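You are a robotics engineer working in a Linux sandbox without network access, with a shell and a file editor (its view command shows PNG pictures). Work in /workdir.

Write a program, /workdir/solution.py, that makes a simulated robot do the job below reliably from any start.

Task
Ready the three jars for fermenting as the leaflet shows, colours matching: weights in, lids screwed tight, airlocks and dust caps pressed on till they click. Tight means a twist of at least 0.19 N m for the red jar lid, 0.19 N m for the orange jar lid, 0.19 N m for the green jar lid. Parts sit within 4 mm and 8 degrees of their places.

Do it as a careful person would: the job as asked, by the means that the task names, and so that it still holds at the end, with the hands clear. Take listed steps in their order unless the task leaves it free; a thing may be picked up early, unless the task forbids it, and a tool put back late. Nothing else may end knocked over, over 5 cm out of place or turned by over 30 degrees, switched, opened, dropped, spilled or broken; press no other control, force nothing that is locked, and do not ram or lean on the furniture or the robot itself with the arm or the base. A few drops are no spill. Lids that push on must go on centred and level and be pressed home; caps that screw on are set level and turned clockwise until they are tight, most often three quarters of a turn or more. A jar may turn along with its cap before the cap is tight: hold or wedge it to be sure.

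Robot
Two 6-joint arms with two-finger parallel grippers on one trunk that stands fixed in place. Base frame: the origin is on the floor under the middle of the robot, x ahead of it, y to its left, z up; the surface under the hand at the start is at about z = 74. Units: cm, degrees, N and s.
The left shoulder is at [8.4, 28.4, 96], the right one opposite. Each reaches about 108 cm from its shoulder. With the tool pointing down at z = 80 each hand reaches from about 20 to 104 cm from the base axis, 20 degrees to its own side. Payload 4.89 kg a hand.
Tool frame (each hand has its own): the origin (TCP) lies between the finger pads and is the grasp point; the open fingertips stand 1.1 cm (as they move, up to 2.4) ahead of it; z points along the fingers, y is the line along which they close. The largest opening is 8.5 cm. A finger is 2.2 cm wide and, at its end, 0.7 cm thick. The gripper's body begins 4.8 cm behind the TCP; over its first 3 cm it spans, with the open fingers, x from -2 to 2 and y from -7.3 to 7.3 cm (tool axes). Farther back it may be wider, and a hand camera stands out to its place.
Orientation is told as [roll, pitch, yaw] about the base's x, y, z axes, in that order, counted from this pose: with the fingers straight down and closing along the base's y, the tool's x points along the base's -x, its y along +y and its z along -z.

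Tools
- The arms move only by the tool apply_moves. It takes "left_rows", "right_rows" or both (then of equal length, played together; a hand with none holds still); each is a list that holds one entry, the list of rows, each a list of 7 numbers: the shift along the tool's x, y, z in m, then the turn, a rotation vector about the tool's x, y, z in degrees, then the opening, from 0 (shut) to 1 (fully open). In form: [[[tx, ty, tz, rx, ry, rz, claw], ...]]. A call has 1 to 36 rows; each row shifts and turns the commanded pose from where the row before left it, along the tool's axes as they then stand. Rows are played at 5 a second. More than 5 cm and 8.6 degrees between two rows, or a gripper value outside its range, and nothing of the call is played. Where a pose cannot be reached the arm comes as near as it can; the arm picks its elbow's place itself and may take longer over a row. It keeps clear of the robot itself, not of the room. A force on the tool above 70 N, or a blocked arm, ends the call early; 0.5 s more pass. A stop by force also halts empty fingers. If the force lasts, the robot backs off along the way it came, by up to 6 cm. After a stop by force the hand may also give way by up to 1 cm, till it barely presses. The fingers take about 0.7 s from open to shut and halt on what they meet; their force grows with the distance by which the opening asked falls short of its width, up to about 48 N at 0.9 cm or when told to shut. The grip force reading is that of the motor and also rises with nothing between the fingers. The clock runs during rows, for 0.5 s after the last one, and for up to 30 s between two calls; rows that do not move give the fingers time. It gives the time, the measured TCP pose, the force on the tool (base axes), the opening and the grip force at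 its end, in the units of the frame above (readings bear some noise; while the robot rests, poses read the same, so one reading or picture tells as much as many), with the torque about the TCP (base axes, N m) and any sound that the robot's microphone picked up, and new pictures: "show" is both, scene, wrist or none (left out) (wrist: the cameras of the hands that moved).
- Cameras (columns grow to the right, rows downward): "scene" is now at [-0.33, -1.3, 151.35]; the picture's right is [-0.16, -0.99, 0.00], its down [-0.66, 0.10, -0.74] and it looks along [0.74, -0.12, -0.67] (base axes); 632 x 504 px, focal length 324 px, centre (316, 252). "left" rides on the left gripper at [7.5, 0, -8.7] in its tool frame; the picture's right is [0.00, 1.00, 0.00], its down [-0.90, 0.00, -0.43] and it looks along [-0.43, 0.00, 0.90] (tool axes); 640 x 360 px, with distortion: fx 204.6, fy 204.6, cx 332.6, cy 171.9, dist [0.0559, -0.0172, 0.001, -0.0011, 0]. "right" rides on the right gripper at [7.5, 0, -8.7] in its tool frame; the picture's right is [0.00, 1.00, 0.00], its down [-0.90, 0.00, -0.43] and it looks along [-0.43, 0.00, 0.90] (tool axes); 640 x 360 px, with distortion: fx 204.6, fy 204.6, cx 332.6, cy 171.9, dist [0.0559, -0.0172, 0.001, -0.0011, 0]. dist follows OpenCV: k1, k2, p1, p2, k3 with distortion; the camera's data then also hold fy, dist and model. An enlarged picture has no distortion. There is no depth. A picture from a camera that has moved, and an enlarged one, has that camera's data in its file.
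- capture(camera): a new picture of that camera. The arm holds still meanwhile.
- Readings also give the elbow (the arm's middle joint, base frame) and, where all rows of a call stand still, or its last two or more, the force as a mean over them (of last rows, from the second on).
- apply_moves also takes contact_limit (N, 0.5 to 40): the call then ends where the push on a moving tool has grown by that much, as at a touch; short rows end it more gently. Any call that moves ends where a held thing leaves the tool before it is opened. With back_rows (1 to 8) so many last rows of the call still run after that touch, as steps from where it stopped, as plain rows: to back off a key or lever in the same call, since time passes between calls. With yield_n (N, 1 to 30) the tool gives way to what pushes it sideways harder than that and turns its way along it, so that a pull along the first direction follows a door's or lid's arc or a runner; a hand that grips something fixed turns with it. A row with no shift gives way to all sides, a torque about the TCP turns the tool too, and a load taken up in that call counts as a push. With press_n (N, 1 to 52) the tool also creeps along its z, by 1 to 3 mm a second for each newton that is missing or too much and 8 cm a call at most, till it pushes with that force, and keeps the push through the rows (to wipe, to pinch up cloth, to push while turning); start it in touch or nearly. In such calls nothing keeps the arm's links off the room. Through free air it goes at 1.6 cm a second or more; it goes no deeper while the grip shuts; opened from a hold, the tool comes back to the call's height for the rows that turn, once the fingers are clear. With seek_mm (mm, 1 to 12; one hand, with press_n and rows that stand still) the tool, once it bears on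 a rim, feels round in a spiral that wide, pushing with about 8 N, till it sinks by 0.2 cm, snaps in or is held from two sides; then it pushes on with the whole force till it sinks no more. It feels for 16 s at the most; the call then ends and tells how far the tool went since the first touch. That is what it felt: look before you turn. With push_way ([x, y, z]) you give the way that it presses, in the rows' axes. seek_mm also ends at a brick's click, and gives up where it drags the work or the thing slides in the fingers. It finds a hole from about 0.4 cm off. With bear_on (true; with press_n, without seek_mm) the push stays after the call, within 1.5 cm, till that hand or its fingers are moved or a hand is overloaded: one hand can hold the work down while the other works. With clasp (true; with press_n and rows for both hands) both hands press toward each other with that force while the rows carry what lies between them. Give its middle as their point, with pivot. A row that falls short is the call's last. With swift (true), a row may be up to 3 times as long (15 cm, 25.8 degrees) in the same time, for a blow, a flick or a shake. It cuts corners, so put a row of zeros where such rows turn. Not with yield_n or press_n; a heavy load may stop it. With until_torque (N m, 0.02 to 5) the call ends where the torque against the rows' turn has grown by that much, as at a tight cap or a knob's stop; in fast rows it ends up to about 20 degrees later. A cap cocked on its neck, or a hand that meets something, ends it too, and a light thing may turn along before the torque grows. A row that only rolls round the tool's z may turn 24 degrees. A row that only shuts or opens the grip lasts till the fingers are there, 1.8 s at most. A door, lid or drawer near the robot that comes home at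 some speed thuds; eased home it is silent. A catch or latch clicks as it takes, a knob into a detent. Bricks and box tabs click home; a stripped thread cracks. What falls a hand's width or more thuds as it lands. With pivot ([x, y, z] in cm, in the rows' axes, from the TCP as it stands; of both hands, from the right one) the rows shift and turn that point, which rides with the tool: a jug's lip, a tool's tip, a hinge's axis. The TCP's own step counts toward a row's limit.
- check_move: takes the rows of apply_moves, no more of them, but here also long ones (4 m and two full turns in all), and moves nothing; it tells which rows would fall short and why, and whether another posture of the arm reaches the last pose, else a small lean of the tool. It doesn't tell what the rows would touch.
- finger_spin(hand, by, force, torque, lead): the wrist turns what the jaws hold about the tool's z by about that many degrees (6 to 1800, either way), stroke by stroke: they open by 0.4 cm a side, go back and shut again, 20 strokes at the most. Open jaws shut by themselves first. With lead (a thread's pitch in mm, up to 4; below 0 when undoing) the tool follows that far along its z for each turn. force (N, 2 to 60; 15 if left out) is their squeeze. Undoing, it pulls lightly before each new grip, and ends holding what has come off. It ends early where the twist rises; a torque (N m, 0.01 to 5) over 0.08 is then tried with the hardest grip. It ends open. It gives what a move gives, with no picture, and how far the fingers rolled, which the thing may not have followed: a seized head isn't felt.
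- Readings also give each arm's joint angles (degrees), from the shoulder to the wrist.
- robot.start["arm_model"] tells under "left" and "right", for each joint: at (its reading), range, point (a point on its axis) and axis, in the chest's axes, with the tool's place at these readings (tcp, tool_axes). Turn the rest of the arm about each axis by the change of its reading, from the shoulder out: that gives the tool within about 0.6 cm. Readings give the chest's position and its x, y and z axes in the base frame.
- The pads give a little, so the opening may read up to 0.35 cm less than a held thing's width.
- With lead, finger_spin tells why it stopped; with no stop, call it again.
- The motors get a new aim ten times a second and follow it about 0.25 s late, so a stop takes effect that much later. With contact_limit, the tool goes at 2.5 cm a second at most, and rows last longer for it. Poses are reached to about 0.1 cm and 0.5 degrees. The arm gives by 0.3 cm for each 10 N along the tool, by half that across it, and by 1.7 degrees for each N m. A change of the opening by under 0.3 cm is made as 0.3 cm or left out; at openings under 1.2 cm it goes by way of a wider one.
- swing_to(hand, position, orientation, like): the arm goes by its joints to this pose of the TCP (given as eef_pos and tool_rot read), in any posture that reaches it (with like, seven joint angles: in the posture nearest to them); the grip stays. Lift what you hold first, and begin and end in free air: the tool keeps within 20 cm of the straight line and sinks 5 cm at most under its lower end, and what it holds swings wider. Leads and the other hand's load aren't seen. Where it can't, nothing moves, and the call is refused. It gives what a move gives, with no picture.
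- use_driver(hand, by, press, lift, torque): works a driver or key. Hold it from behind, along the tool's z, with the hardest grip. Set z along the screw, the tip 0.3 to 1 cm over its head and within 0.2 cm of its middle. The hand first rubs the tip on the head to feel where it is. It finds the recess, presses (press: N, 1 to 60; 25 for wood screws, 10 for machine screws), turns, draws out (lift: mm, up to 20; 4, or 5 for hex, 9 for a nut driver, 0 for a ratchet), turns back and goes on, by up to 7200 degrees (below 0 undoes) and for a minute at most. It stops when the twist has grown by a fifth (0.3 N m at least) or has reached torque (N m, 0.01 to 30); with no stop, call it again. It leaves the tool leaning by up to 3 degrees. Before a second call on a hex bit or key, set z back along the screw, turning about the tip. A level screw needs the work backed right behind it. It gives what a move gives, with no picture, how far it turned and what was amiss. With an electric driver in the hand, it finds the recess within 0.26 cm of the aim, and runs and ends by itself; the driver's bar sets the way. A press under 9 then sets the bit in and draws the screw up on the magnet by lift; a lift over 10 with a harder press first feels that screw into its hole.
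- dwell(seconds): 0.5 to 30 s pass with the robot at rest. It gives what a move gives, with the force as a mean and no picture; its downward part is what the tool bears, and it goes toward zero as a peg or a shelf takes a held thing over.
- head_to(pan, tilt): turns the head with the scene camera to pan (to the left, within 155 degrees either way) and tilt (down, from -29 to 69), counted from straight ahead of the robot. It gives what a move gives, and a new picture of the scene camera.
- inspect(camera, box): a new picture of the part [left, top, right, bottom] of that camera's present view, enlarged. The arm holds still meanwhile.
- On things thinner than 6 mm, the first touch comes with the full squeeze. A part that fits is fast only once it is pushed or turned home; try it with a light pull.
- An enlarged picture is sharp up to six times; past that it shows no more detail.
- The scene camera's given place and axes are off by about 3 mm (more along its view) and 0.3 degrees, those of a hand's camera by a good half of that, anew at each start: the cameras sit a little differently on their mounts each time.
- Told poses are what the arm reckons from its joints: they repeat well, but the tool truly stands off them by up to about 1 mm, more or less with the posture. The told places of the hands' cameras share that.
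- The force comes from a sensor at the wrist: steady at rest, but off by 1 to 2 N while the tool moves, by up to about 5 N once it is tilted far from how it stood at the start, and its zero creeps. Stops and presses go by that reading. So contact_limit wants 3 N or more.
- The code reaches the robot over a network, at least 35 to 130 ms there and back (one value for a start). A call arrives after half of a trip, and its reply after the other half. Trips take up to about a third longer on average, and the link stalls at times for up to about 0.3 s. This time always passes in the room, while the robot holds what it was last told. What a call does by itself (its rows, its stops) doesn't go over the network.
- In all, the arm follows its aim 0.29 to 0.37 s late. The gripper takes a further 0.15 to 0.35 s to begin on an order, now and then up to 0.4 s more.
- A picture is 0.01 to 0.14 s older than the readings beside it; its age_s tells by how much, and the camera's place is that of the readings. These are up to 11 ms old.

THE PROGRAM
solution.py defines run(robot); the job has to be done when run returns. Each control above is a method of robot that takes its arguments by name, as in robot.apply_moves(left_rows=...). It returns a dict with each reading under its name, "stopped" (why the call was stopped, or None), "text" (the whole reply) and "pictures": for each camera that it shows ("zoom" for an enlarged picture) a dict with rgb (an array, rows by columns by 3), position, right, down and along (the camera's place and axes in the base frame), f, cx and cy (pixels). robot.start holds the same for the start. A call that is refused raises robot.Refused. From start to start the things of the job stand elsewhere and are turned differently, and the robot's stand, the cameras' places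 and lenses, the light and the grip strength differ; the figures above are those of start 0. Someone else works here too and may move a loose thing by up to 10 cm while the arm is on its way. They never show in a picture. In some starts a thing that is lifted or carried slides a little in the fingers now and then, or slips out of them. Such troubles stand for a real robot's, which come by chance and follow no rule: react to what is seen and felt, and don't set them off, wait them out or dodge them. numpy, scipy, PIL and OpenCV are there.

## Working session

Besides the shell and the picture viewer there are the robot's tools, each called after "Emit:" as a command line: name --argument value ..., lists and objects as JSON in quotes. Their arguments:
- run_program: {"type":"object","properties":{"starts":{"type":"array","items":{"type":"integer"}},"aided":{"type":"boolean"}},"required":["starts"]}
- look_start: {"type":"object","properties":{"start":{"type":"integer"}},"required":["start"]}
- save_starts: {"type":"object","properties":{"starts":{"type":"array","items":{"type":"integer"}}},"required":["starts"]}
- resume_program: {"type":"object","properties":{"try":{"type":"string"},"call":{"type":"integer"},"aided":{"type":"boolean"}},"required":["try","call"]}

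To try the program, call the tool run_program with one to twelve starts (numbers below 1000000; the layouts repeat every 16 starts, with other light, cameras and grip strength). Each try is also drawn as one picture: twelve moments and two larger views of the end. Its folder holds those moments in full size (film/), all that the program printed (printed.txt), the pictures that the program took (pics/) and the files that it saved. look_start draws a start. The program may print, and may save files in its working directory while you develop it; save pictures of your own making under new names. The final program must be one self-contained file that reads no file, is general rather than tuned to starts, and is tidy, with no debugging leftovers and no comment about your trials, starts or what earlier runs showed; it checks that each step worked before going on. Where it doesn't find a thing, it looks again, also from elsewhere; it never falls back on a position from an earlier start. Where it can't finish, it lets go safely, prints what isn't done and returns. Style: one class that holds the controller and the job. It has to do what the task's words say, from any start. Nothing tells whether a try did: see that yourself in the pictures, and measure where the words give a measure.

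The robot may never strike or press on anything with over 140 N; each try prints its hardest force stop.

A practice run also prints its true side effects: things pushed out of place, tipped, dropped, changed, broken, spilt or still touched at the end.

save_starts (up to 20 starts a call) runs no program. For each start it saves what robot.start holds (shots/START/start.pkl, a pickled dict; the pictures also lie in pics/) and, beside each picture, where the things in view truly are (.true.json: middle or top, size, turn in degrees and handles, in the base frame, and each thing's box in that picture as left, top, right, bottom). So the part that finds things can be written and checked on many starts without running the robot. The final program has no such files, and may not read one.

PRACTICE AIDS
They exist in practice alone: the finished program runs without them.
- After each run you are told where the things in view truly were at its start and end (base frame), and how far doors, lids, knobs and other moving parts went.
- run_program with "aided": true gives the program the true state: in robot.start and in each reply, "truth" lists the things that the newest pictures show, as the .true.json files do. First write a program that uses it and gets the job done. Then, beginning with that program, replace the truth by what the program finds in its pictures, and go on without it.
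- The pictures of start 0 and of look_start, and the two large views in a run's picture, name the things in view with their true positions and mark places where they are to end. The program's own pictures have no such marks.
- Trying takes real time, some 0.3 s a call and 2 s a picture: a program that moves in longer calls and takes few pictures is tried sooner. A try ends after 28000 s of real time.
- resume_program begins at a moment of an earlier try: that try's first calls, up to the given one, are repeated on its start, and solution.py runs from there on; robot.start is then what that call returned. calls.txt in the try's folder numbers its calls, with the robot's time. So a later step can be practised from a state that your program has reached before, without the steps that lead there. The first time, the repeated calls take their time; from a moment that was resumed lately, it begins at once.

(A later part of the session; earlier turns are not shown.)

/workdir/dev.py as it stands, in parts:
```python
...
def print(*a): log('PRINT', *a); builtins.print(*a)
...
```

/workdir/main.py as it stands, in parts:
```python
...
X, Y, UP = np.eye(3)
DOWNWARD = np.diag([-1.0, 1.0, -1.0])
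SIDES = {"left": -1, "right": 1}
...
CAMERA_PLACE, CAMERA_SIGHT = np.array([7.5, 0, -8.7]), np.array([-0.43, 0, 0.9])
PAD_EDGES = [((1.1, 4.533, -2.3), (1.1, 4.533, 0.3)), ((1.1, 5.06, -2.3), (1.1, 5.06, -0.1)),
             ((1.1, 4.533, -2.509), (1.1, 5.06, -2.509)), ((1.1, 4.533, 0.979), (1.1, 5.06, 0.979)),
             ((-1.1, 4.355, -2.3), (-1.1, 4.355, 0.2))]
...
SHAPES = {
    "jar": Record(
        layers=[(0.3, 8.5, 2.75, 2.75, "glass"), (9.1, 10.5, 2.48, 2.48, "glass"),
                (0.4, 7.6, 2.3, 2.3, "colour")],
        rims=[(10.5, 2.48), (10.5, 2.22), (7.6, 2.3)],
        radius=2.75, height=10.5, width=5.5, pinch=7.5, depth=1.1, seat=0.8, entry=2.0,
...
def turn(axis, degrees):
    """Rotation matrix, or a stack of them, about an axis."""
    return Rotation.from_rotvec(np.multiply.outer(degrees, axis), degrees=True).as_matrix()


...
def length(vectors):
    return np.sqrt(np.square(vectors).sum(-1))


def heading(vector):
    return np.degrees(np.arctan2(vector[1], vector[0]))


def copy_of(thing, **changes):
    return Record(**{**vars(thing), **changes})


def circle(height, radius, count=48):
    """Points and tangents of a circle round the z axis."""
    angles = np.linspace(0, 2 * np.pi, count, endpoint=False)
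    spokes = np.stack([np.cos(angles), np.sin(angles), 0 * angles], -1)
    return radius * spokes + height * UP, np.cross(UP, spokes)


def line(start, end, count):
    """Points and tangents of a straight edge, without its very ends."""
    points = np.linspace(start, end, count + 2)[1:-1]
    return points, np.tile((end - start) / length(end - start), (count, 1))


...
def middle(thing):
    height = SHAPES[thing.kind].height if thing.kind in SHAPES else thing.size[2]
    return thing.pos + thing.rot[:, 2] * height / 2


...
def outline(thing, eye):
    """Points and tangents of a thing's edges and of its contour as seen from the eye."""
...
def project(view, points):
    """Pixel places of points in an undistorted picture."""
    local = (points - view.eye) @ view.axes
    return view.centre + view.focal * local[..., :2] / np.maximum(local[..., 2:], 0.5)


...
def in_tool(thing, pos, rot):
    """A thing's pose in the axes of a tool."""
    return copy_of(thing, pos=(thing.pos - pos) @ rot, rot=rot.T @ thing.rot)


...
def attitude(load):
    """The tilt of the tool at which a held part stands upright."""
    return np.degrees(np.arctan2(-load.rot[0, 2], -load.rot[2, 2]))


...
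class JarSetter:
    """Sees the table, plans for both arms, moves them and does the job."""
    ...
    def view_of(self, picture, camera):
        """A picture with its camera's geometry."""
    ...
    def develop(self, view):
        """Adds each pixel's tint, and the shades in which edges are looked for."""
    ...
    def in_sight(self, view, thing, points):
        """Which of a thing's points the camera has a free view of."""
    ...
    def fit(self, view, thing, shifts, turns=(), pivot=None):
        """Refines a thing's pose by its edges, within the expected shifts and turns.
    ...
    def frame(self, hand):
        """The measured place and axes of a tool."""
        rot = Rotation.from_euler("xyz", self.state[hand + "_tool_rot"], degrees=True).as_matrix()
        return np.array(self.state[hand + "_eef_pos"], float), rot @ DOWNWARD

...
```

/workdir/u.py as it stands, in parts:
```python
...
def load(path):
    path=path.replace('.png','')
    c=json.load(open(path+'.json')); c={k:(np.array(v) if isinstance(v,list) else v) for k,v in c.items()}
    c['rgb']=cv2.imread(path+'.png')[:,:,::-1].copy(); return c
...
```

```bash
cd /workdir && cat > fl.py <<'E'
"""helpers to replay logged fits"""
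import pickle,glob,numpy as np,cv2
from main import *
from u import load
np.set_printoptions(precision=2,suppress=True,linewidth=200)
def tname(t):
    if t.kind == 'weight': return 'pickling weight'
    if t.kind == 'holder': return 'jar holder'
    if t.kind == 'jar': return {'red': 'radish', 'orange': 'carrot', 'green': 'bean'}[t.colour] + ' jar'
    return t.colour + {'lid': ' jar lid', 'cap': ' dust cap', 'airlock': ' airlock'}.get(t.kind, '?')
def fits(run):
    F,_=pickle.load(open(f'runs/{run}/fits.pkl','rb')); Z=sorted(glob.glob(f'runs/{run}/pics/*_zoom.png'),key=lambda p:int(p.split('/')[-1].split('_')[0]))
    for f in F: f['file']=Z[f['zoom']]
    return F
_c={}
def restore(f):
    J=JarSetter.__new__(JarSetter); vars(J).update(pickle.loads(f['me']))
    v=Record(**f['view']); 
    if _c.get('f')!=f['file']:
        v.rgb=cv2.imread(f['file'])[:,:,::-1].copy(); J.develop(v); _c.update(f=f['file'],d=(v.rgb,v.tints,v.shades))
    v.rgb,v.tints,v.shades=_c['d']
    return J,v,pickle.loads(f['args']),pickle.loads(f['out'])
def true_of(f,t):
    c=[x for x in f['truth'] if x['name']==tname(t)]
    return min(c,key=lambda x:length(x['centre']-middle(t))) if c else None
def draw(J,v,things,cols=((0,255,255),(255,0,255),(0,255,0))):
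    im=cv2.resize(v.rgb[:,:,::-1],None,fx=2,fy=2,interpolation=cv2.INTER_CUBIC)
    for t,c in zip(things,cols):
        P,_=outline(t,v.eye); P=P[J.in_sight(v,t,P)]
        for p in project(v,P): cv2.circle(im,tuple(np.round((p*2+.5)*16).astype(int).tolist()),20,c,-1,cv2.LINE_AA,4)
    return im
E
python - <<'E'
from fl import *
F=fits('012_start5'); last=-1
for f in F:
    if f['zoom']==last: continue
    last=f['zoom']; 
    if last%3: continue
    me=pickle.loads(f['me']); h=f['view']['camera']; st=me['state']
    R=Rotation.from_euler('xyz',st[h+'_tool_rot'],degrees=True).as_matrix()@DOWNWARD
    c=load(f['file']); d=c['position']-(st[h+'_eef_pos']+R@CAMERA_PLACE)
    print(last,h[0],np.array(st[h+'_eef_pos']),np.array(st[h+'_tool_rot']),'base',d,'tool',d@R)
E
```

```text
6 r [ 89.68 -19.69  84.48] [  0.   30.1 -59.8] base [ 0.03 -0.01  0.06] tool [ 0.01  0.02 -0.06]
9 l [84.22 27.64 84.72] [ 0.1 29.9 30.1] base [ 0.1   0.09 -0.02] tool [-0.12  0.03 -0.05]
12 r [ 89.24 -15.98  87.58] [0.1 0.  0.4] base [-0.    0.02  0.  ] tool [0.   0.02 0.  ]
15 r [86.76 -4.85 87.45] [-0.1  0.  75. ] base [-0.01  0.   -0.01] tool [0.   0.01 0.01]
18 r [ 87.13 -27.64  87.56] [  0.3 -15.3 -74.9] base [ 0.01  0.02 -0.01] tool [0.02 0.01 0.01]
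21 l [80.11  7.51 81.72] [0.3 0.3 0.1] base [ 0.02  0.09 -0.01] tool [-0.02  0.09  0.01]
24 r [ 89.48 -24.56  91.44] [-0.2 -0.3 -0.2] base [-0.    0.    0.03] tool [ 0.    0.   -0.03]
27 l [79.96  7.51 81.74] [-0.1 -0.1  0.1] base [0.05 0.03 0.02] tool [-0.05  0.03 -0.02]
30 r [ 88.94 -16.29  91.4 ] [-0.1 -0.1  0. ] base [0.01 0.   0.04] tool [-0.01  0.   -0.04]
33 l [78.96  4.99 81.61] [  0.3 -30.3  -0.4] base [0.04 0.08 0.  ] tool [-0.04  0.08  0.02]
36 r [74.41  2.53 77.86] [0.  0.1 0. ] base [ 0.   -0.01 -0.02] tool [-0.   -0.01  0.02]
39 r [70.14  7.8  82.06] [0.  0.1 0. ] base [0.02 0.   0.04] tool [-0.02  0.   -0.04]
42 r [ 81.87 -39.03  80.42] [ 0.1 -0.2  0. ] base [ 0.   -0.01  0.01] tool [-0.   -0.01 -0.01]
45 r [ 67.89 -43.79  80.64] [0.  0.1 0.1] base [ 0.   -0.02 -0.03] tool [-0.   -0.02  0.03]
48 r [ 97.58 -39.72  80.38] [ 0.1  0.1 -0.2] base [ 0.03 -0.01  0.04] tool [-0.03 -0.01 -0.04]
51 r [ 72.25 -32.19  80.73] [ -0.2  44.9 -78.7] base [ 0.04 -0.01  0.01] tool [-0.01  0.03 -0.02]
54 r [ 74.9  -51.63  80.63] [  0.   45.  147.6] base [ 0.01  0.05 -0.01] tool [-0.02 -0.04 -0.01]
57 r [85.51 -7.43 93.55] [  0.3 -43.   -0.4] base [-0.   -0.03 -0.02] tool [ 0.01 -0.03  0.01]
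63 r [ 73.87 -70.03  84.52] [ 0.1 30.  -0.1] base [ 0.02 -0.01  0.03] tool [-0.   -0.01 -0.03]
66 r [ 73.79 -32.52  84.58] [-0.1 29.6  0.3] base [ 0.02 -0.01  0.01] tool [-0.02 -0.01 -0.02]
69 l [73.86  5.07 84.7 ] [ 0.  30.3  0. ] base [0.09 0.02 0.01] tool [-0.07  0.02 -0.06]
72 l [78.83 39.96 84.54] [ 0.  30.3  0.1] base [0.04 0.05 0.04] tool [-0.01  0.05 -0.06]
75 r [ 83.62 -41.08  84.54] [  0.2  30.1 -14.8] base [0.03 0.02 0.01] tool [-0.02  0.02 -0.02]
78 l [82.7  12.74 84.61] [ 0.1 30.2 45.2] base [0.06 0.07 0.02] tool [-0.08  0.01 -0.06]
84 r [ 98.8  -48.22  76.67] [  0.2  30.  115.2] base [ 0.01  0.01 -0.01] tool [-0.01 -0.01  0.01]
87 r [ 85.32 -16.4   93.48] [ -0.8 -60.4   0.7] base [-0.05  0.03 -0.01] tool [ 0.03  0.03 -0.04]
90 r [ 85.34 -16.29  93.47] [  0.2 -59.9  -0.2] base [-0.    0.01 -0.04] tool [0.04 0.01 0.02]
93 r [ 72.45 -11.76  80.7 ] [  0.1  29.8 -89.8] base [-0.01 -0.01  0.01] tool [-0.01 -0.01 -0.02]
96 r [ 85.51 -16.27  93.7 ] [ -0.8 -44.8   0.6] base [-0.04 -0.01 -0.01] tool [ 0.03 -0.01 -0.02]
99 r [ 89.26 -16.02  96.58] [-0.3 -0.1 -0.2] base [ 0.01 -0.03 -0.01] tool [-0.02 -0.03  0.01]
102 r [ 84.79 -10.01  96.74] [   0.1    0.1 -119.6] base [ 0.01 -0.01 -0.01] tool [-0.    0.01  0.01]
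105 r [ 89.38 -24.55  96.66] [-0.2 -0.1  0.3] base [ 0.02 -0.01  0.  ] tool [-0.02 -0.01 -0.  ]
```

```bash
cd /workdir && cat > t6.py <<'E'
import sys
from fl import *
def true_cam(run):
  F=fits(run); out={}
  for h in SIDES:
    A=[];B=[];seen=set(); ce=None
    for f in F:
        if f['view']['camera']!=h or f['q']<.6 or f['by'] not in('refind','find_seat'): continue
        t=pickle.loads(f['out'])
        if t.kind not in('lid','cap','weight','holder','jar') or (f['zoom'],t.name) in seen: continue
        seen.add((f['zoom'],t.name)); x=true_of(f,t)
        if x is None: continue
        e=(middle(t)-x['centre'])[:2]
        if length(e)>1: continue
        me=pickle.loads(f['me']); ce=me['camera_error'][h]; R=Rotation.from_euler('xyz',me['state'][h+'_tool_rot'],degrees=True).as_matrix()@DOWNWARD
        top=t.pos+UP*(t.size[2] if t.kind=='holder' else SHAPES[t.kind].height*(1 if t.kind=='jar' else .5))
        r=top-f['view']['eye']; Pj=(np.eye(3)-np.outer(r,UP)/r[2])[:2]
        A.append(np.hstack([Pj@R,Pj@np.cross(R.T,r).T*np.pi/180])); B.append(e)
    if len(A)<3: continue
    A=np.concatenate(A);B=np.concatenate(B)
    W=np.diag([.05/1]*3+[.05/.12]*3); s=np.linalg.lstsq(np.vstack([A,W]),np.r_[B,np.zeros(6)],rcond=None)[0]
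    C=np.linalg.inv(A.T@A+W@W)*.05**2
    print(run,h,len(B)//2,'used',ce,'true',ce-s[:3],'rot',-s[3:],'sd',np.sqrt(np.diag(C))[:3],'res %.3f'%(B-A@s[:6]).std(),'before %.3f'%np.sqrt((B**2).mean()))
for r in sys.argv[1:]: true_cam(r)
E
python t6.py 012_start5; ls runs/012_start5/pics | head -8
python - <<'E'
from fl import *
Z=sorted(glob.glob('runs/012_start5/pics/*_zoom.png'))
st=pickle.load(open('shots/5/start.pkl','rb')); J=JarSetter(Record(start=st)); ims=[]
for h,z,ce in(('left',Z[0],[.1,-.13,.02]),('right',Z[1],[.46,-.18,-.2])):
    J.camera_error[h]=np.array(ce); v=J.view_of(load(z),h); pos,rot=J.frame(h)
    P=np.concatenate([line(np.multiply(a,(1,s,1)),np.multiply(b,(1,s,1)),10)[0] for a,b in PAD_EDGES for s in(-1,1)])@rot.T+pos
    im=cv2.resize((255*(v.rgb[:,:,::-1]/255.)**.6).astype(np.uint8),None,fx=2,fy=2,interpolation=cv2.INTER_CUBIC)
    for p in project(v,P): cv2.circle(im,tuple(np.round((p*2+.5)*16).astype(int).tolist()),20,(0,255,255),-1,cv2.LINE_AA,4)
    ims.append(im[100:-100])
cv2.imwrite('v/a.png',np.vstack(ims))
E
```

```text
012_start5 left 6 used [ 0.1  -0.13  0.02] true [-0.04 -0.18  0.12] rot [-0.    0.03 -0.02] sd [0.08 0.04 0.13] res 0.045 before 0.088
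012_start5 right 45 used [ 0.46 -0.18 -0.2 ] true [ 0.18 -0.17 -0.17] rot [0.02 0.01 0.14] sd [0.03 0.03 0.02] res 0.059 before 0.213
000_left.json
000_left.png
000_right.json
000_right.png
000_scene.json
000_scene.png
001_zoom.json
001_zoom.png
```

View /workdir/v/a.png

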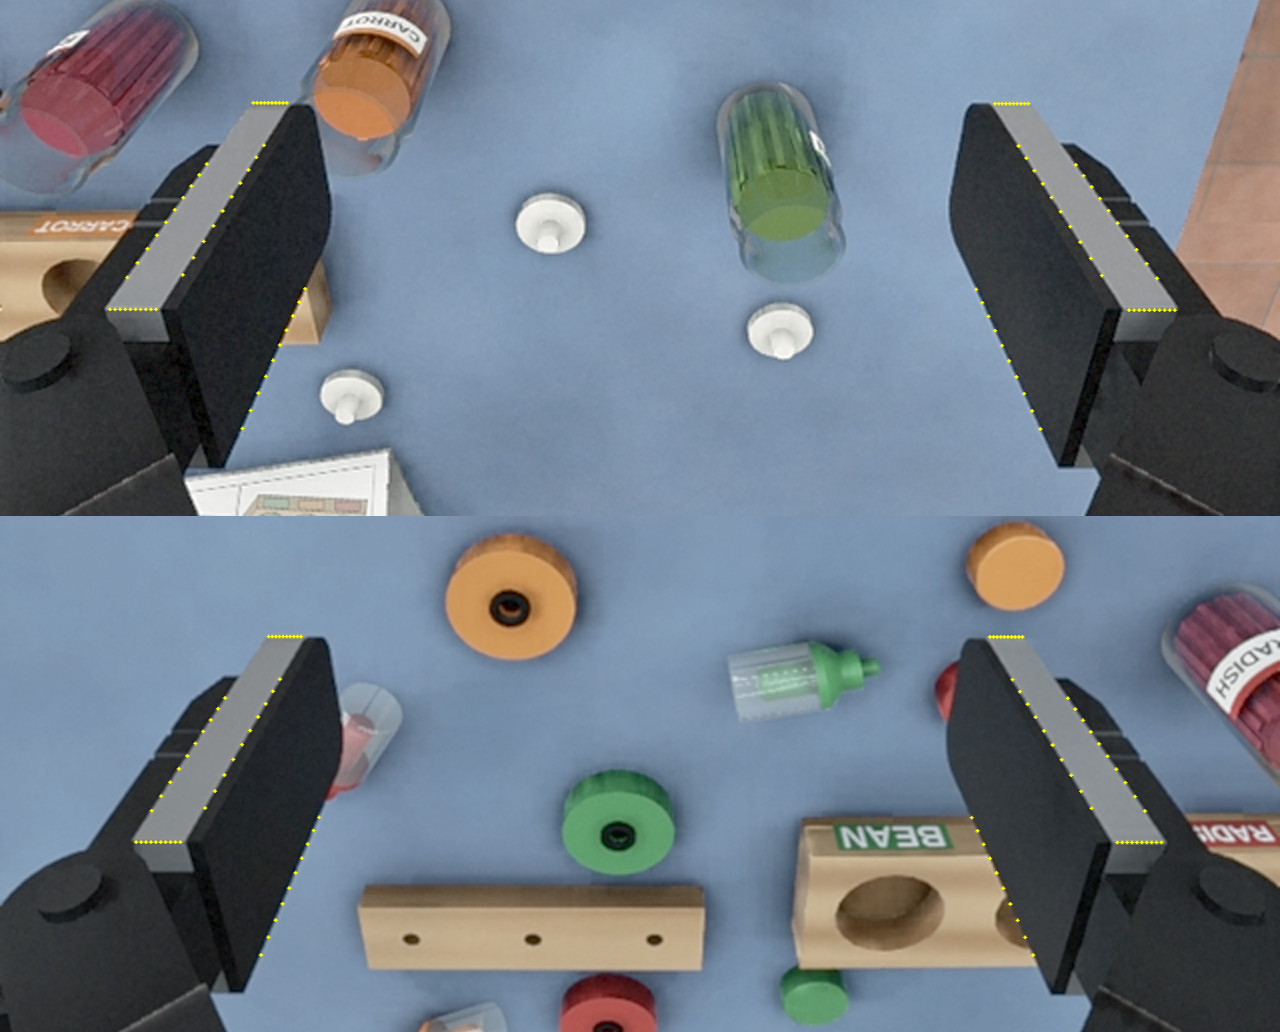

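```bash
cd /workdir && cat runs/012_start5/printed.txt | head; sed -n '611,657p' runs/012_start5/log.txt | cut -c1-170
```

```text
Trying again: the second weight doesn't lie as the grasp was planned.
Trying again: the seat of the orange airlock isn't to be seen clearly.
real 1251s cpu 27s calls 516 zooms 106 {'red': 'jwla!c', 'orange': 'jwla!c', 'green': 'jwla!c'}
ADVANCE airlock call 414
TAKE orange airlock [ 99.4  -49.81  75.58] right [ 98.65 -48.2   76.67 115.1  -30.  ] open 6.0 cost 7.3 direct True
  #415 t754.8 travel r n9 [  98.63  -48.2    80.82 -244.9   -29.5 ] F [2.4, -1.3, -1.1] M [0.09, 0.26, -0.14] w 6.04 0.0  
  fit232 z83 refind orange airlock q0.75 d[0.1  0.02 0.  ] err [ 0.1   0.01 -0.02] tilt 90.0/90 
  fit233 z83 refind orange airlock q0.73 d[0.1  0.02 0.  ] err [ 0.1   0.01 -0.02] tilt 90.0/90 
  #417 t755.9 glide r n1 [  98.78  -48.22   79.95 -245.45  -30.3 ] F [2.4, -1.7, -0.9] M [0.14, 0.29, -0.14] w 6.04 0.2  
  #418 t758.2 glide r n8 [  98.8   -48.22   76.67 -244.9   -30.  ] F [2.1, -1.8, -0.5] M [0.19, 0.25, -0.1] w 6.04 0.1 {'contact_limit': 5} 
  fit234 z84 refind orange airlock q0.74 d[-0.02 -0.    0.  ] err [ 0.08  0.01 -0.02] tilt 90.0/90 
  fit235 z84 refind orange airlock q0.74 d[-0.02 -0.    0.  ] err [ 0.08  0.01 -0.02] tilt 90.0/90 
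  #420 t759.3 glide r n1 [  98.71  -48.12   76.65 -244.9   -30.  ] F [2.2, -1.9, -0.8] M [0.19, 0.26, -0.12] w 6.04 0.1 {'contact_limit': 5} 
  #421 t761.0 grip r n2 [  98.72  -48.11   76.65 -244.85  -29.8 ] F [2.3, -2.0, -0.9] M [0.16, 0.23, -0.09] w 3.2 47.6  
  #422 t762.5 glide r n4 [  98.69  -48.12   80.83 -244.9   -29.7 ] F [2.3, -1.9, -1.6] M [0.14, 0.26, -0.13] w 3.2 48.3  
MOUNT orange airlock orange
  #423 t769.0 travel r n27 [ 85.2  -16.37  93.37   0.06  60.5 ] F [4.6, 1.0, -0.8] M [-0.03, 0.28, -0.14] w 3.2 47.5  
  fit236 z85 check_load orange airlock q0.76 d[ 0.06 -0.03 -0.06] err [-0.06  0.01 -0.23] tilt 0.3/1 prior err [-0.12  0.04 -0.17] tilt 0.3/1
  fit237 z85 check_load orange airlock q0.75 d[ 0.07 -0.03 -0.06] err [-0.05  0.01 -0.23] tilt 0.3/1 prior err [-0.12  0.04 -0.17] tilt 0.3/1
  fit238 z85 find_seat orange lid q0.36 d[-0.33  0.24  0.  ] err [-0.77 -0.12  0.  ] tilt 0.0/0 
  fit239 z86 refind holder q0.78 d[-0.01  0.04  0.  ] err [-0.41  0.22  0.  ] tilt 0.0/0 
  fit240 z86 refind holder q0.70 d[ 0.24 -0.32  0.  ] err [-0.42  0.44  0.  ] tilt 0.0/0 
  #426 t771.4 travel r n5 [ 85.32 -16.4   93.48   0.    60.4 ] F [4.6, 0.6, -1.1] M [-0.01, 0.25, -0.08] w 3.2 48.0  
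  fit241 z87 check_load orange airlock q0.74 d[ 0.03  0.   -0.04] err [-0.08 -0.01 -0.21] tilt 0.5/0 prior err [-0.1  -0.01 -0.16] tilt 0.4/0
  fit242 z87 check_load orange airlock q0.75 d[ 0.03  0.   -0.04] err [-0.07 -0.01 -0.21] tilt 0.5/0 prior err [-0.1  -0.01 -0.16] tilt 0.4/0
  fit243 z87 find_seat orange lid q0.28 d[-0.23  0.33  0.  ] err [-0.67 -0.02  0.  ] tilt 0.0/0 
  fit244 z88 refind holder q0.72 d[-0.03 -0.2   0.  ] err [-0.43 -0.01  0.  ] tilt 0.0/0 
  fit245 z88 refind holder q0.84 d[0.27 0.26 0.  ] err [-0.39 -0.15  0.  ] tilt 0.0/0 
  #429 t773.7 travel r n5 [ 85.34 -16.29  93.47  -0.03  59.9 ] F [4.3, 0.8, -0.9] M [-0.02, 0.26, -0.11] w 3.2 47.5  
  fit246 z89 check_load orange airlock q0.74 d[ 0.07 -0.01 -0.08] err [-0.03 -0.   -0.27] tilt 0.8/0 prior err [-0.1   0.01 -0.18] tilt 0.3/0
  fit247 z89 check_load orange airlock q0.74 d[ 0.08 -0.01 -0.08] err [-0.02 -0.   -0.27] tilt 0.8/0 prior err [-0.1   0.01 -0.18] tilt 0.3/0
  fit248 z89 find_seat orange lid q0.28 d[-0.22  0.4   0.  ] err [-0.67  0.04  0.  ] tilt 0.0/0 
  fit249 z90 refind holder q0.80 d[ 0.05 -0.35  0.  ] err [-0.35 -0.16  0.  ] tilt 0.0/0 
  fit250 z90 refind holder q0.81 d[0.27 0.14 0.  ] err [-0.39  0.32  0.  ] tilt 0.0/0 
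  #432 t776.2 travel r n5 [ 85.31 -16.42  93.44  -0.01  60.4 ] F [4.6, 0.8, -0.9] M [-0.02, 0.28, -0.1] w 3.2 47.4  
  fit251 z91 check_load orange airlock q0.74 d[ 0.07 -0.02 -0.06] err [-0.05  0.06 -0.26] tilt 0.3/0 prior err [-0.11  0.08 -0.2 ] tilt 0.2/0
  fit252 z91 check_load orange airlock q0.74 d[ 0.07 -0.02 -0.06] err [-0.05  0.06 -0.26] tilt 0.3/0 prior err [-0.11  0.08 -0.2 ] tilt 0.2/0
  fit253 z91 find_seat orange lid q0.40 d[-0.3   0.23  0.  ] err [-0.74 -0.13  0.  ] tilt 0.0/0 
  fit254 z92 refind holder q0.79 d[ 0.01 -0.44  0.  ] err [-0.39 -0.26  0.  ] tilt 0.0/0 
  fit255 z92 refind holder q0.81 d[ 0.27 -0.13  0.  ] err [-0.39 -0.25  0.  ] tilt 0.0/0 
PRINT Trying again: the seat of the orange airlock isn't to be seen clearly.
ASIDE orange airlock
  #435 t782.7 travel r n25 [ 72.45 -11.76  80.7  -89.85 -29.8 ] F [0.5, 1.6, 0.4] M [-0.22, 0.11, 0.06] w 3.2 48.0  
  fit256 z93 check_load orange airlock q0.77 d[-0.03  0.02 -0.02] err [-0.08  0.21  0.01] tilt 89.4/90 prior err [-0.05  0.19  0.03] tilt 90.0/90
  fit257 z93 check_load orange airlock q0.77 d[-0.03  0.02 -0.03] err [-0.08  0.21  0.  ] tilt 89.4/90 prior err [-0.05  0.19  0.03] tilt 90.0/90
  #437 t785.0 glide r n7 [ 72.46 -11.84  77.45 -90.45 -29.8 ] F [0.7, 2.3, 0.4] M [-0.31, 0.15, 0.1] w 3.2 47.6 {'contact_limit': 4} 
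  #438 t787.5 glide r n12 [ 72.51 -11.83  76.68 -89.85 -29.8 ] F [0.4, 1.1, 1.1] M [-0.16, 0.13, 0.08] w 3.2 47.5 {'contact_limit': 3} stopped in row 10 (right hand): TOU
  #439 t789.0 grip r n2 [ 72.51 -11.83  76.68 -89.85 -29.8 ] F [0.5, 1.7, 0.9] M [-0.27, 0.13, 0.07] w 4.41 0.0  
  #440 t790.5 glide r n4 [ 72.49 -11.85  80.73 -89.85 -29.8 ] F [0.2, 2.1, -0.1] M [-0.25, 0.06, 0.04] w 4.41 0.1  
ADVANCE airlock call 440
```

```bash
cd /workdir && python - <<'E'
from fl import *
F=fits('012_start5'); ims=[]
idx=[i for i,f in enumerate(F) if f['by'] in('check_load','find_seat')]
def show(zs,out):
    ims=[]
    for z in zs:
        fs=[F[i] for i in idx if F[i]['zoom']==z]
        J,v,a,o=restore(fs[0]); ims.append(cv2.resize(draw(J,v,[o,pickle.loads(fs[-1]['out'])]),None,fx=.7,fy=.7,interpolation=cv2.INTER_AREA))
    cv2.imwrite(out,np.vstack([np.hstack(ims[i:i+2]) for i in range(0,len(ims),2)]))
show([53,87,24,44,99,12],'v/a.png')
E
```

```text
(no output)
```

View /workdir/v/a.png

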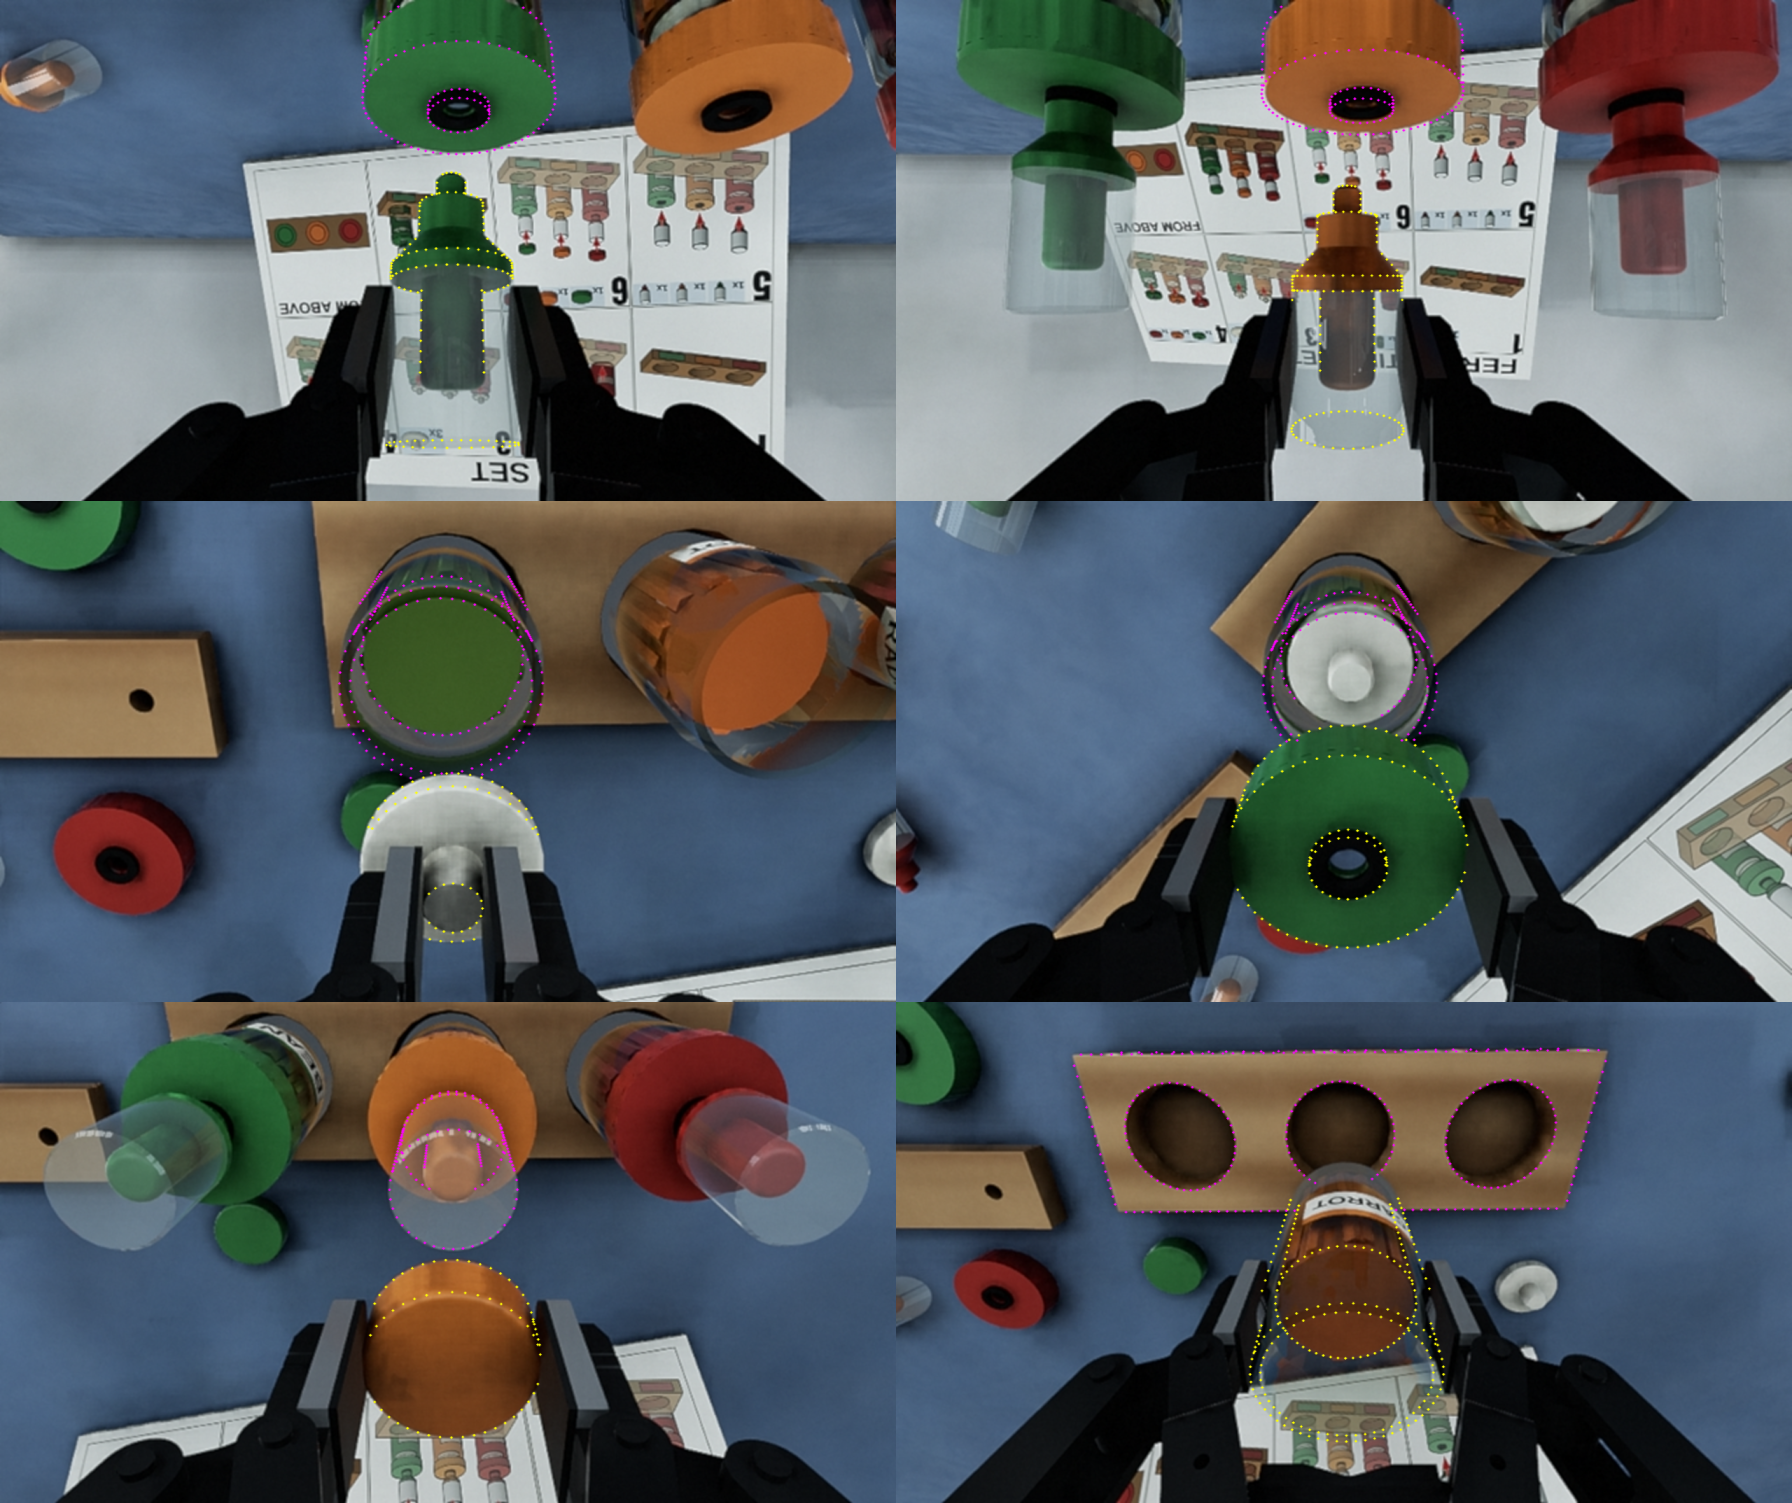

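```bash
cd /workdir && cat > t7.py <<'E'
from fl import *
import main
F=fits('012_start5'); seen=set()
for i,f in enumerate(F):
    if f['by'] not in('check_load','find_seat') or (f['zoom'],f['by']) in seen: continue
    seen.add((f['zoom'],f['by']))
    J,v,(t,sh,tu,pv),o=restore(f); pos,rot=J.frame(v.camera); v.eye=v.eye-.22*rot[:,0]
    x=true_of(f,t)
    if f['by']=='find_seat':
        a,q=J.fit(v,t,sh,tu); b,r=J.fit(v,t,[*sh,.1*UP],tu)
        print(i,f['zoom'],'seat',t.name,middle(a)-x['centre'],'%.2f'%q,middle(b)-x['centre'],'%.2f'%r)
    else:
        a,q=J.fit(v,t,sh,tu,pv); b,r=J.fit(v,t,sh,(),pv)
        print(i,f['zoom'],'   load',t.name,middle(a)-x['centre'],'%.2f tilt %.1f'%(q,attitude(in_tool(a,pos,rot))-attitude(in_tool(t,pos,rot))),middle(b)-x['centre'],'%.2f'%r)
E
python t7.py
```

```text
30 12    load orange jar [-0.1  -0.01  0.  ] 0.92 tilt 0.5 [-0.03 -0.02 -0.03] 0.90
32 12 seat holder [0.01 0.07 0.  ] 0.94 [ 0.01  0.07 -0.05] 0.94
37 15    load red jar [ 0.01 -0.15  0.04] 0.79 tilt 0.6 [ 0.03 -0.08  0.01] 0.72
39 15 seat holder [0.02 0.11 0.  ] 0.89 [ 0.02  0.12 -0.08] 0.88
44 18    load green jar [-0.08  0.32  0.07] 0.97 tilt -0.9 [-0.08  0.26  0.05] 0.92
46 18 seat holder [-0.02  0.06  0.  ] 0.91 [-0.02  0.04 -0.09] 0.93
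51 21    load third weight [ 0.14  0.05 -0.08] 0.90 tilt -2.0 [ 0.16  0.05 -0.14] 0.81
57 24    load third weight [ 0.1   0.01 -0.03] 0.86 tilt -2.0 [ 0.12  0.01 -0.09] 0.78
59 24 seat green jar [-0.    0.05  0.05] 1.15 [-0.01  0.05  0.07] 1.10
64 27    load first weight [0.2  0.08 0.01] 0.90 tilt -1.9 [ 0.24  0.08 -0.06] 0.82
70 30    load first weight [ 0.04 -0.03 -0.09] 0.84 tilt -2.0 [ 0.08 -0.03 -0.18] 0.74
72 30 seat orange jar [-0.01  0.06  0.05] 1.22 [-0.02  0.06  0.06] 1.18
77 33    load second weight [ 0.39  0.01 -0.07] 0.83 tilt 3.0 [ 0.46  0.01 -0.09] 0.79
79 34    load second weight [ 0.44  0.09 -0.13] 0.81 tilt 0.1 [ 0.41  0.08 -0.11] 0.83
92 41    load second weight [-0.01 -0.04 -0.05] 0.81 tilt -1.6 [ 0.   -0.05 -0.08] 0.72
94 41 seat red jar [-0.1   0.04  0.05] 1.10 [-0.1   0.04  0.05] 1.10
99 44    load green lid [-0.07  0.06  0.05] 0.78 tilt 0.2 [-0.07  0.05  0.05] 0.78
101 44 seat green jar [-0.07 -0.01  0.05] 1.14 [-0.07 -0.    0.08] 1.12
106 47    load orange lid [ 0.01 -0.04  0.13] 0.83 tilt 0.2 [ 0.01 -0.04  0.12] 0.83
108 47 seat orange jar [ 0.01 -0.01  0.05] 1.17 [ 0.   -0.02  0.1 ] 1.19
113 50    load red lid [0.05 0.06 0.01] 0.82 tilt 0.1 [0.05 0.06 0.  ] 0.82
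115 50 seat red jar [0.06 0.09 0.05] 1.19 [0.06 0.08 0.07] 1.20
120 53    load green airlock [-0.02 -0.01 -0.08] 0.78 tilt -0.3 [-0.01 -0.01 -0.08] 0.79
122 53 seat green lid [-0.08  0.01  0.  ] 0.83 [-0.11  0.01  0.02] 0.83
127 56    load red airlock [-0.16 -0.    0.07] 0.78 tilt -2.3 [ 0.04  0.   -0.02] 0.71
129 56 seat red lid [-0.18  0.02  0.  ] 0.80 [-0.2   0.02  0.03] 0.80
130 57    load red airlock [-0.16  0.01 -0.02] 0.69 tilt -1.0 [-0.22  0.01  0.  ] 0.69
132 57 seat red lid [-0.19  0.01  0.  ] 0.81 [-0.2   0.01  0.02] 0.82
236 85    load orange airlock [ 0.04  0.01 -0.04] 0.76 tilt 0.6 [ 0.05  0.01 -0.03] 0.76
238 85 seat orange lid [-0.26 -0.    0.  ] 0.83 [-0.2   0.   -0.03] 0.83
241 87    load orange airlock [ 0.04 -0.01 -0.02] 0.74 tilt 0.5 [ 0.04 -0.01 -0.01] 0.75
243 87 seat orange lid [-0.23  0.    0.  ] 0.83 [-0.21  0.01 -0.01] 0.81
246 89    load orange airlock [ 0.07 -0.   -0.08] 0.71 tilt 0.6 [ 0.09 -0.   -0.07] 0.73
248 89 seat orange lid [-0.24  0.01  0.  ] 0.82 [-0.16  0.01 -0.05] 0.82
251 91    load orange airlock [ 0.05  0.06 -0.07] 0.74 tilt 0.5 [ 0.07  0.06 -0.07] 0.72
253 91 seat orange lid [-0.23 -0.02  0.  ] 0.83 [-0.19 -0.02 -0.03] 0.82
256 93    load orange airlock [-0.08  0.02 -0.1 ] 0.76 tilt -0.6 [-0.08  0.03 -0.09] 0.75
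262 96    load orange airlock [-0.05  0.07 -0.05] 0.77 tilt -0.3 [-0.04  0.07 -0.06] 0.79
264 96 seat orange lid [-0.19  0.01  0.  ] 0.83 [-0.22  0.01  0.03] 0.83
271 99    load orange cap [ 0.05  0.01 -0.16] 0.74 tilt -0.8 [ 0.02  0.01 -0.11] 0.70
273 99 seat orange airlock [-0.02 -0.03 -0.15] 0.82 [-0.06 -0.03 -0.  ] 0.86
278 102    load red cap [-0.11  0.03 -0.14] 0.78 tilt -0.4 [-0.11  0.04 -0.13] 0.80
280 102 seat red airlock [-0.07  0.11 -0.15] 0.75 [-0.06  0.14  0.01] 0.76
285 105    load green cap [ 0.06  0.   -0.09] 0.82 tilt 3.0 [ 0.07  0.01 -0.15] 0.82
287 105 seat green airlock [-0.01 -0.03 -0.15] 0.79 [-0.06 -0.03  0.03] 0.83
```

```bash
cd /workdir && cat > t8.py <<'E'
"""tune rims: python t8.py run:dx ..."""
import sys
from fl import *
def prof(v,P,T,M,grid):
    px=project(v,P); al=project(v,P+.01*T)-px; n=al[:,::-1]*(1,-1)/(length(al)[:,None]+1e-9)
    sl=100*np.stack([((project(v,P+.01*m)-px)*n).sum(-1) for m in M],-1)
    off=np.arange(-60,61)/2; pr=np.float32(px[:,None]+off[:,None]*n[:,None])
    p=cv2.remap(v.shades,pr,None,cv2.INTER_CUBIC,borderMode=cv2.BORDER_REPLICATE)
    c=length(np.gradient(gaussian_filter1d(p,1.5,axis=1),.5,axis=1)); e=(c==maximum_filter1d(c,7,axis=1))*c**2/(c**2+9)
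    e=gaussian_filter1d(e,2.5,axis=1)*6.2
    col=np.clip(np.rint(2*(grid@sl.T)+60).astype(int),0,120); return e[np.arange(len(P)),col].sum(1),len(P)
g=np.arange(-.3,.301,.02); grid=np.array([(a,b) for a in g for b in g]); acc={}
for arg in sys.argv[1:]:
  run,dx=arg.split(':'); seen=set()
  for f in fits(run):
    o=pickle.loads(f['out'])
    if f['q']<.6 or o.kind not in SHAPES or (f['zoom'],o.name) in seen: continue
    seen.add((f['zoom'],o.name)); J,v,(t,sh,tu,pv),o=restore(f); pos,rot=J.frame(v.camera); v.eye=v.eye+float(dx)*rot[:,0]
    x=true_of(f,o)
    if x is None or length(x['centre']-middle(o))>1: continue
    if f['by']!='check_load' and o.kind!='airlock': t.pos=np.append(x['centre'][:2],t.pos[2])
    else: t=copy_of(t if f['by']=='check_load' else o); t.pos=t.pos+x['centre']-middle(t)
    t,q=J.fit(v,t,.025*np.eye(3))
    for h,r in SHAPES[t.kind].rims:
        P,T=circle(h,r,60); S=(P-h*UP)/r@t.rot.T; P=t.pos+P@t.rot.T; T=T@t.rot.T; s=J.in_sight(v,t,P)
        if s.sum()>5:
            m,n=prof(v,P[s],T[s],[t.rot[:,2],S[s]],grid); a=acc.setdefault((t.kind,'rim',h,r),[0,0]); a[0]+=m; a[1]+=n
    e=(v.eye-t.pos)@t.rot
    for lo,hi,b,ab,_ in SHAPES[t.kind].layers:
        lev=b+(ab-b)*(e[2]-lo)/(hi-lo)
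        if abs(lev)<length(e[:2]):
            half=np.degrees(np.arccos(lev/length(e[:2])))
            for sp in turn(UP,heading(e)+np.array([-half,half]))@X:
                P,T=line(b*sp+lo*UP,ab*sp+hi*UP,10); P=t.pos+P@t.rot.T; T=T@t.rot.T; s=J.in_sight(v,t,P)
                if s.sum()>3:
                    m,n=prof(v,P[s],T[s],[0*UP,t.rot@sp],grid); a=acc.setdefault((t.kind,'side',lo,b),[0,0]); a[0]+=m; a[1]+=n
for k,(m,n) in sorted(acc.items()): print(k,n,'now %.2f best %.2f'%(m[len(m)//2]/n,m.max()/n),grid[m.argmax()])
E
python t8.py 012_start5:-0.25
```

```text
('airlock', 'rim', 0.0, 0.3) 312 now 0.79 best 0.83 [0.04 0.04]
('airlock', 'rim', 0.85, 0.87) 595 now 0.60 best 0.77 [0.06 0.02]
('airlock', 'rim', 2.6, 1.58) 654 now 0.60 best 0.60 [0. 0.]
('airlock', 'rim', 3.0, 1.58) 867 now 0.78 best 0.79 [0.   0.02]
('airlock', 'rim', 6.9, 1.58) 1215 now 0.53 best 0.54 [-0.02  0.  ]
('airlock', 'side', 0.0, 0.4) 258 now 0.88 best 0.88 [-0.3  0. ]
('airlock', 'side', 0.85, 0.87) 340 now 0.83 best 0.89 [-0.3   0.02]
('airlock', 'side', 1.8, 0.87) 350 now 0.87 best 0.87 [-0.3  0. ]
('airlock', 'side', 2.6, 1.58) 349 now 0.86 best 0.86 [-0.3  0. ]
('airlock', 'side', 3.0, 0.78) 420 now 0.81 best 0.85 [-0.3   0.02]
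('airlock', 'side', 3.0, 1.58) 247 now 0.76 best 0.80 [-0.3   0.02]
('cap', 'rim', 0.0, 1.95) 279 now 0.79 best 0.90 [0.06 0.  ]
('cap', 'rim', 1.37, 1.92) 537 now 0.73 best 0.76 [-0.02  0.  ]
('cap', 'side', 0.0, 1.95) 160 now 0.80 best 0.80 [-0.3  0. ]
('jar', 'rim', 7.6, 2.3) 865 now 0.56 best 0.64 [ 0.   -0.04]
('jar', 'rim', 10.5, 2.22) 827 now 0.68 best 0.71 [0.   0.02]
('jar', 'rim', 10.5, 2.48) 821 now 0.67 best 0.70 [ 0.   -0.24]
('jar', 'side', 0.3, 2.75) 273 now 0.68 best 0.71 [-0.3  -0.02]
('jar', 'side', 0.4, 2.3) 273 now 0.43 best 0.66 [-0.3   0.12]
('jar', 'side', 9.1, 2.48) 300 now 0.67 best 0.68 [-0.3  -0.02]
('lid', 'rim', 0.0, 2.87) 303 now 0.82 best 0.84 [0.04 0.02]
('lid', 'rim', 1.6, 0.92) 442 now 0.88 best 0.92 [0.02 0.02]
('lid', 'rim', 1.6, 2.87) 762 now 0.80 best 0.81 [0.   0.02]
('lid', 'rim', 1.9, 0.92) 780 now 0.56 best 0.65 [-0.04  0.04]
('lid', 'side', 0.0, 2.87) 260 now 0.78 best 0.87 [-0.3   0.02]
('lid', 'side', 1.6, 0.92) 260 now 0.85 best 0.94 [-0.3   0.02]
('weight', 'rim', 0.0, 2.05) 608 now 0.56 best 0.72 [0.1 0. ]
('weight', 'rim', 0.65, 2.03) 1027 now 0.63 best 0.76 [0.04 0.02]
('weight', 'rim', 2.2, 0.6) 1277 now 0.55 best 0.64 [-0.04  0.  ]
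('weight', 'side', 0.0, 2.05) 318 now 0.83 best 0.83 [-0.3  0. ]
('weight', 'side', 0.7, 0.7) 300 now 0.71 best 0.71 [-0.3  0. ]
```

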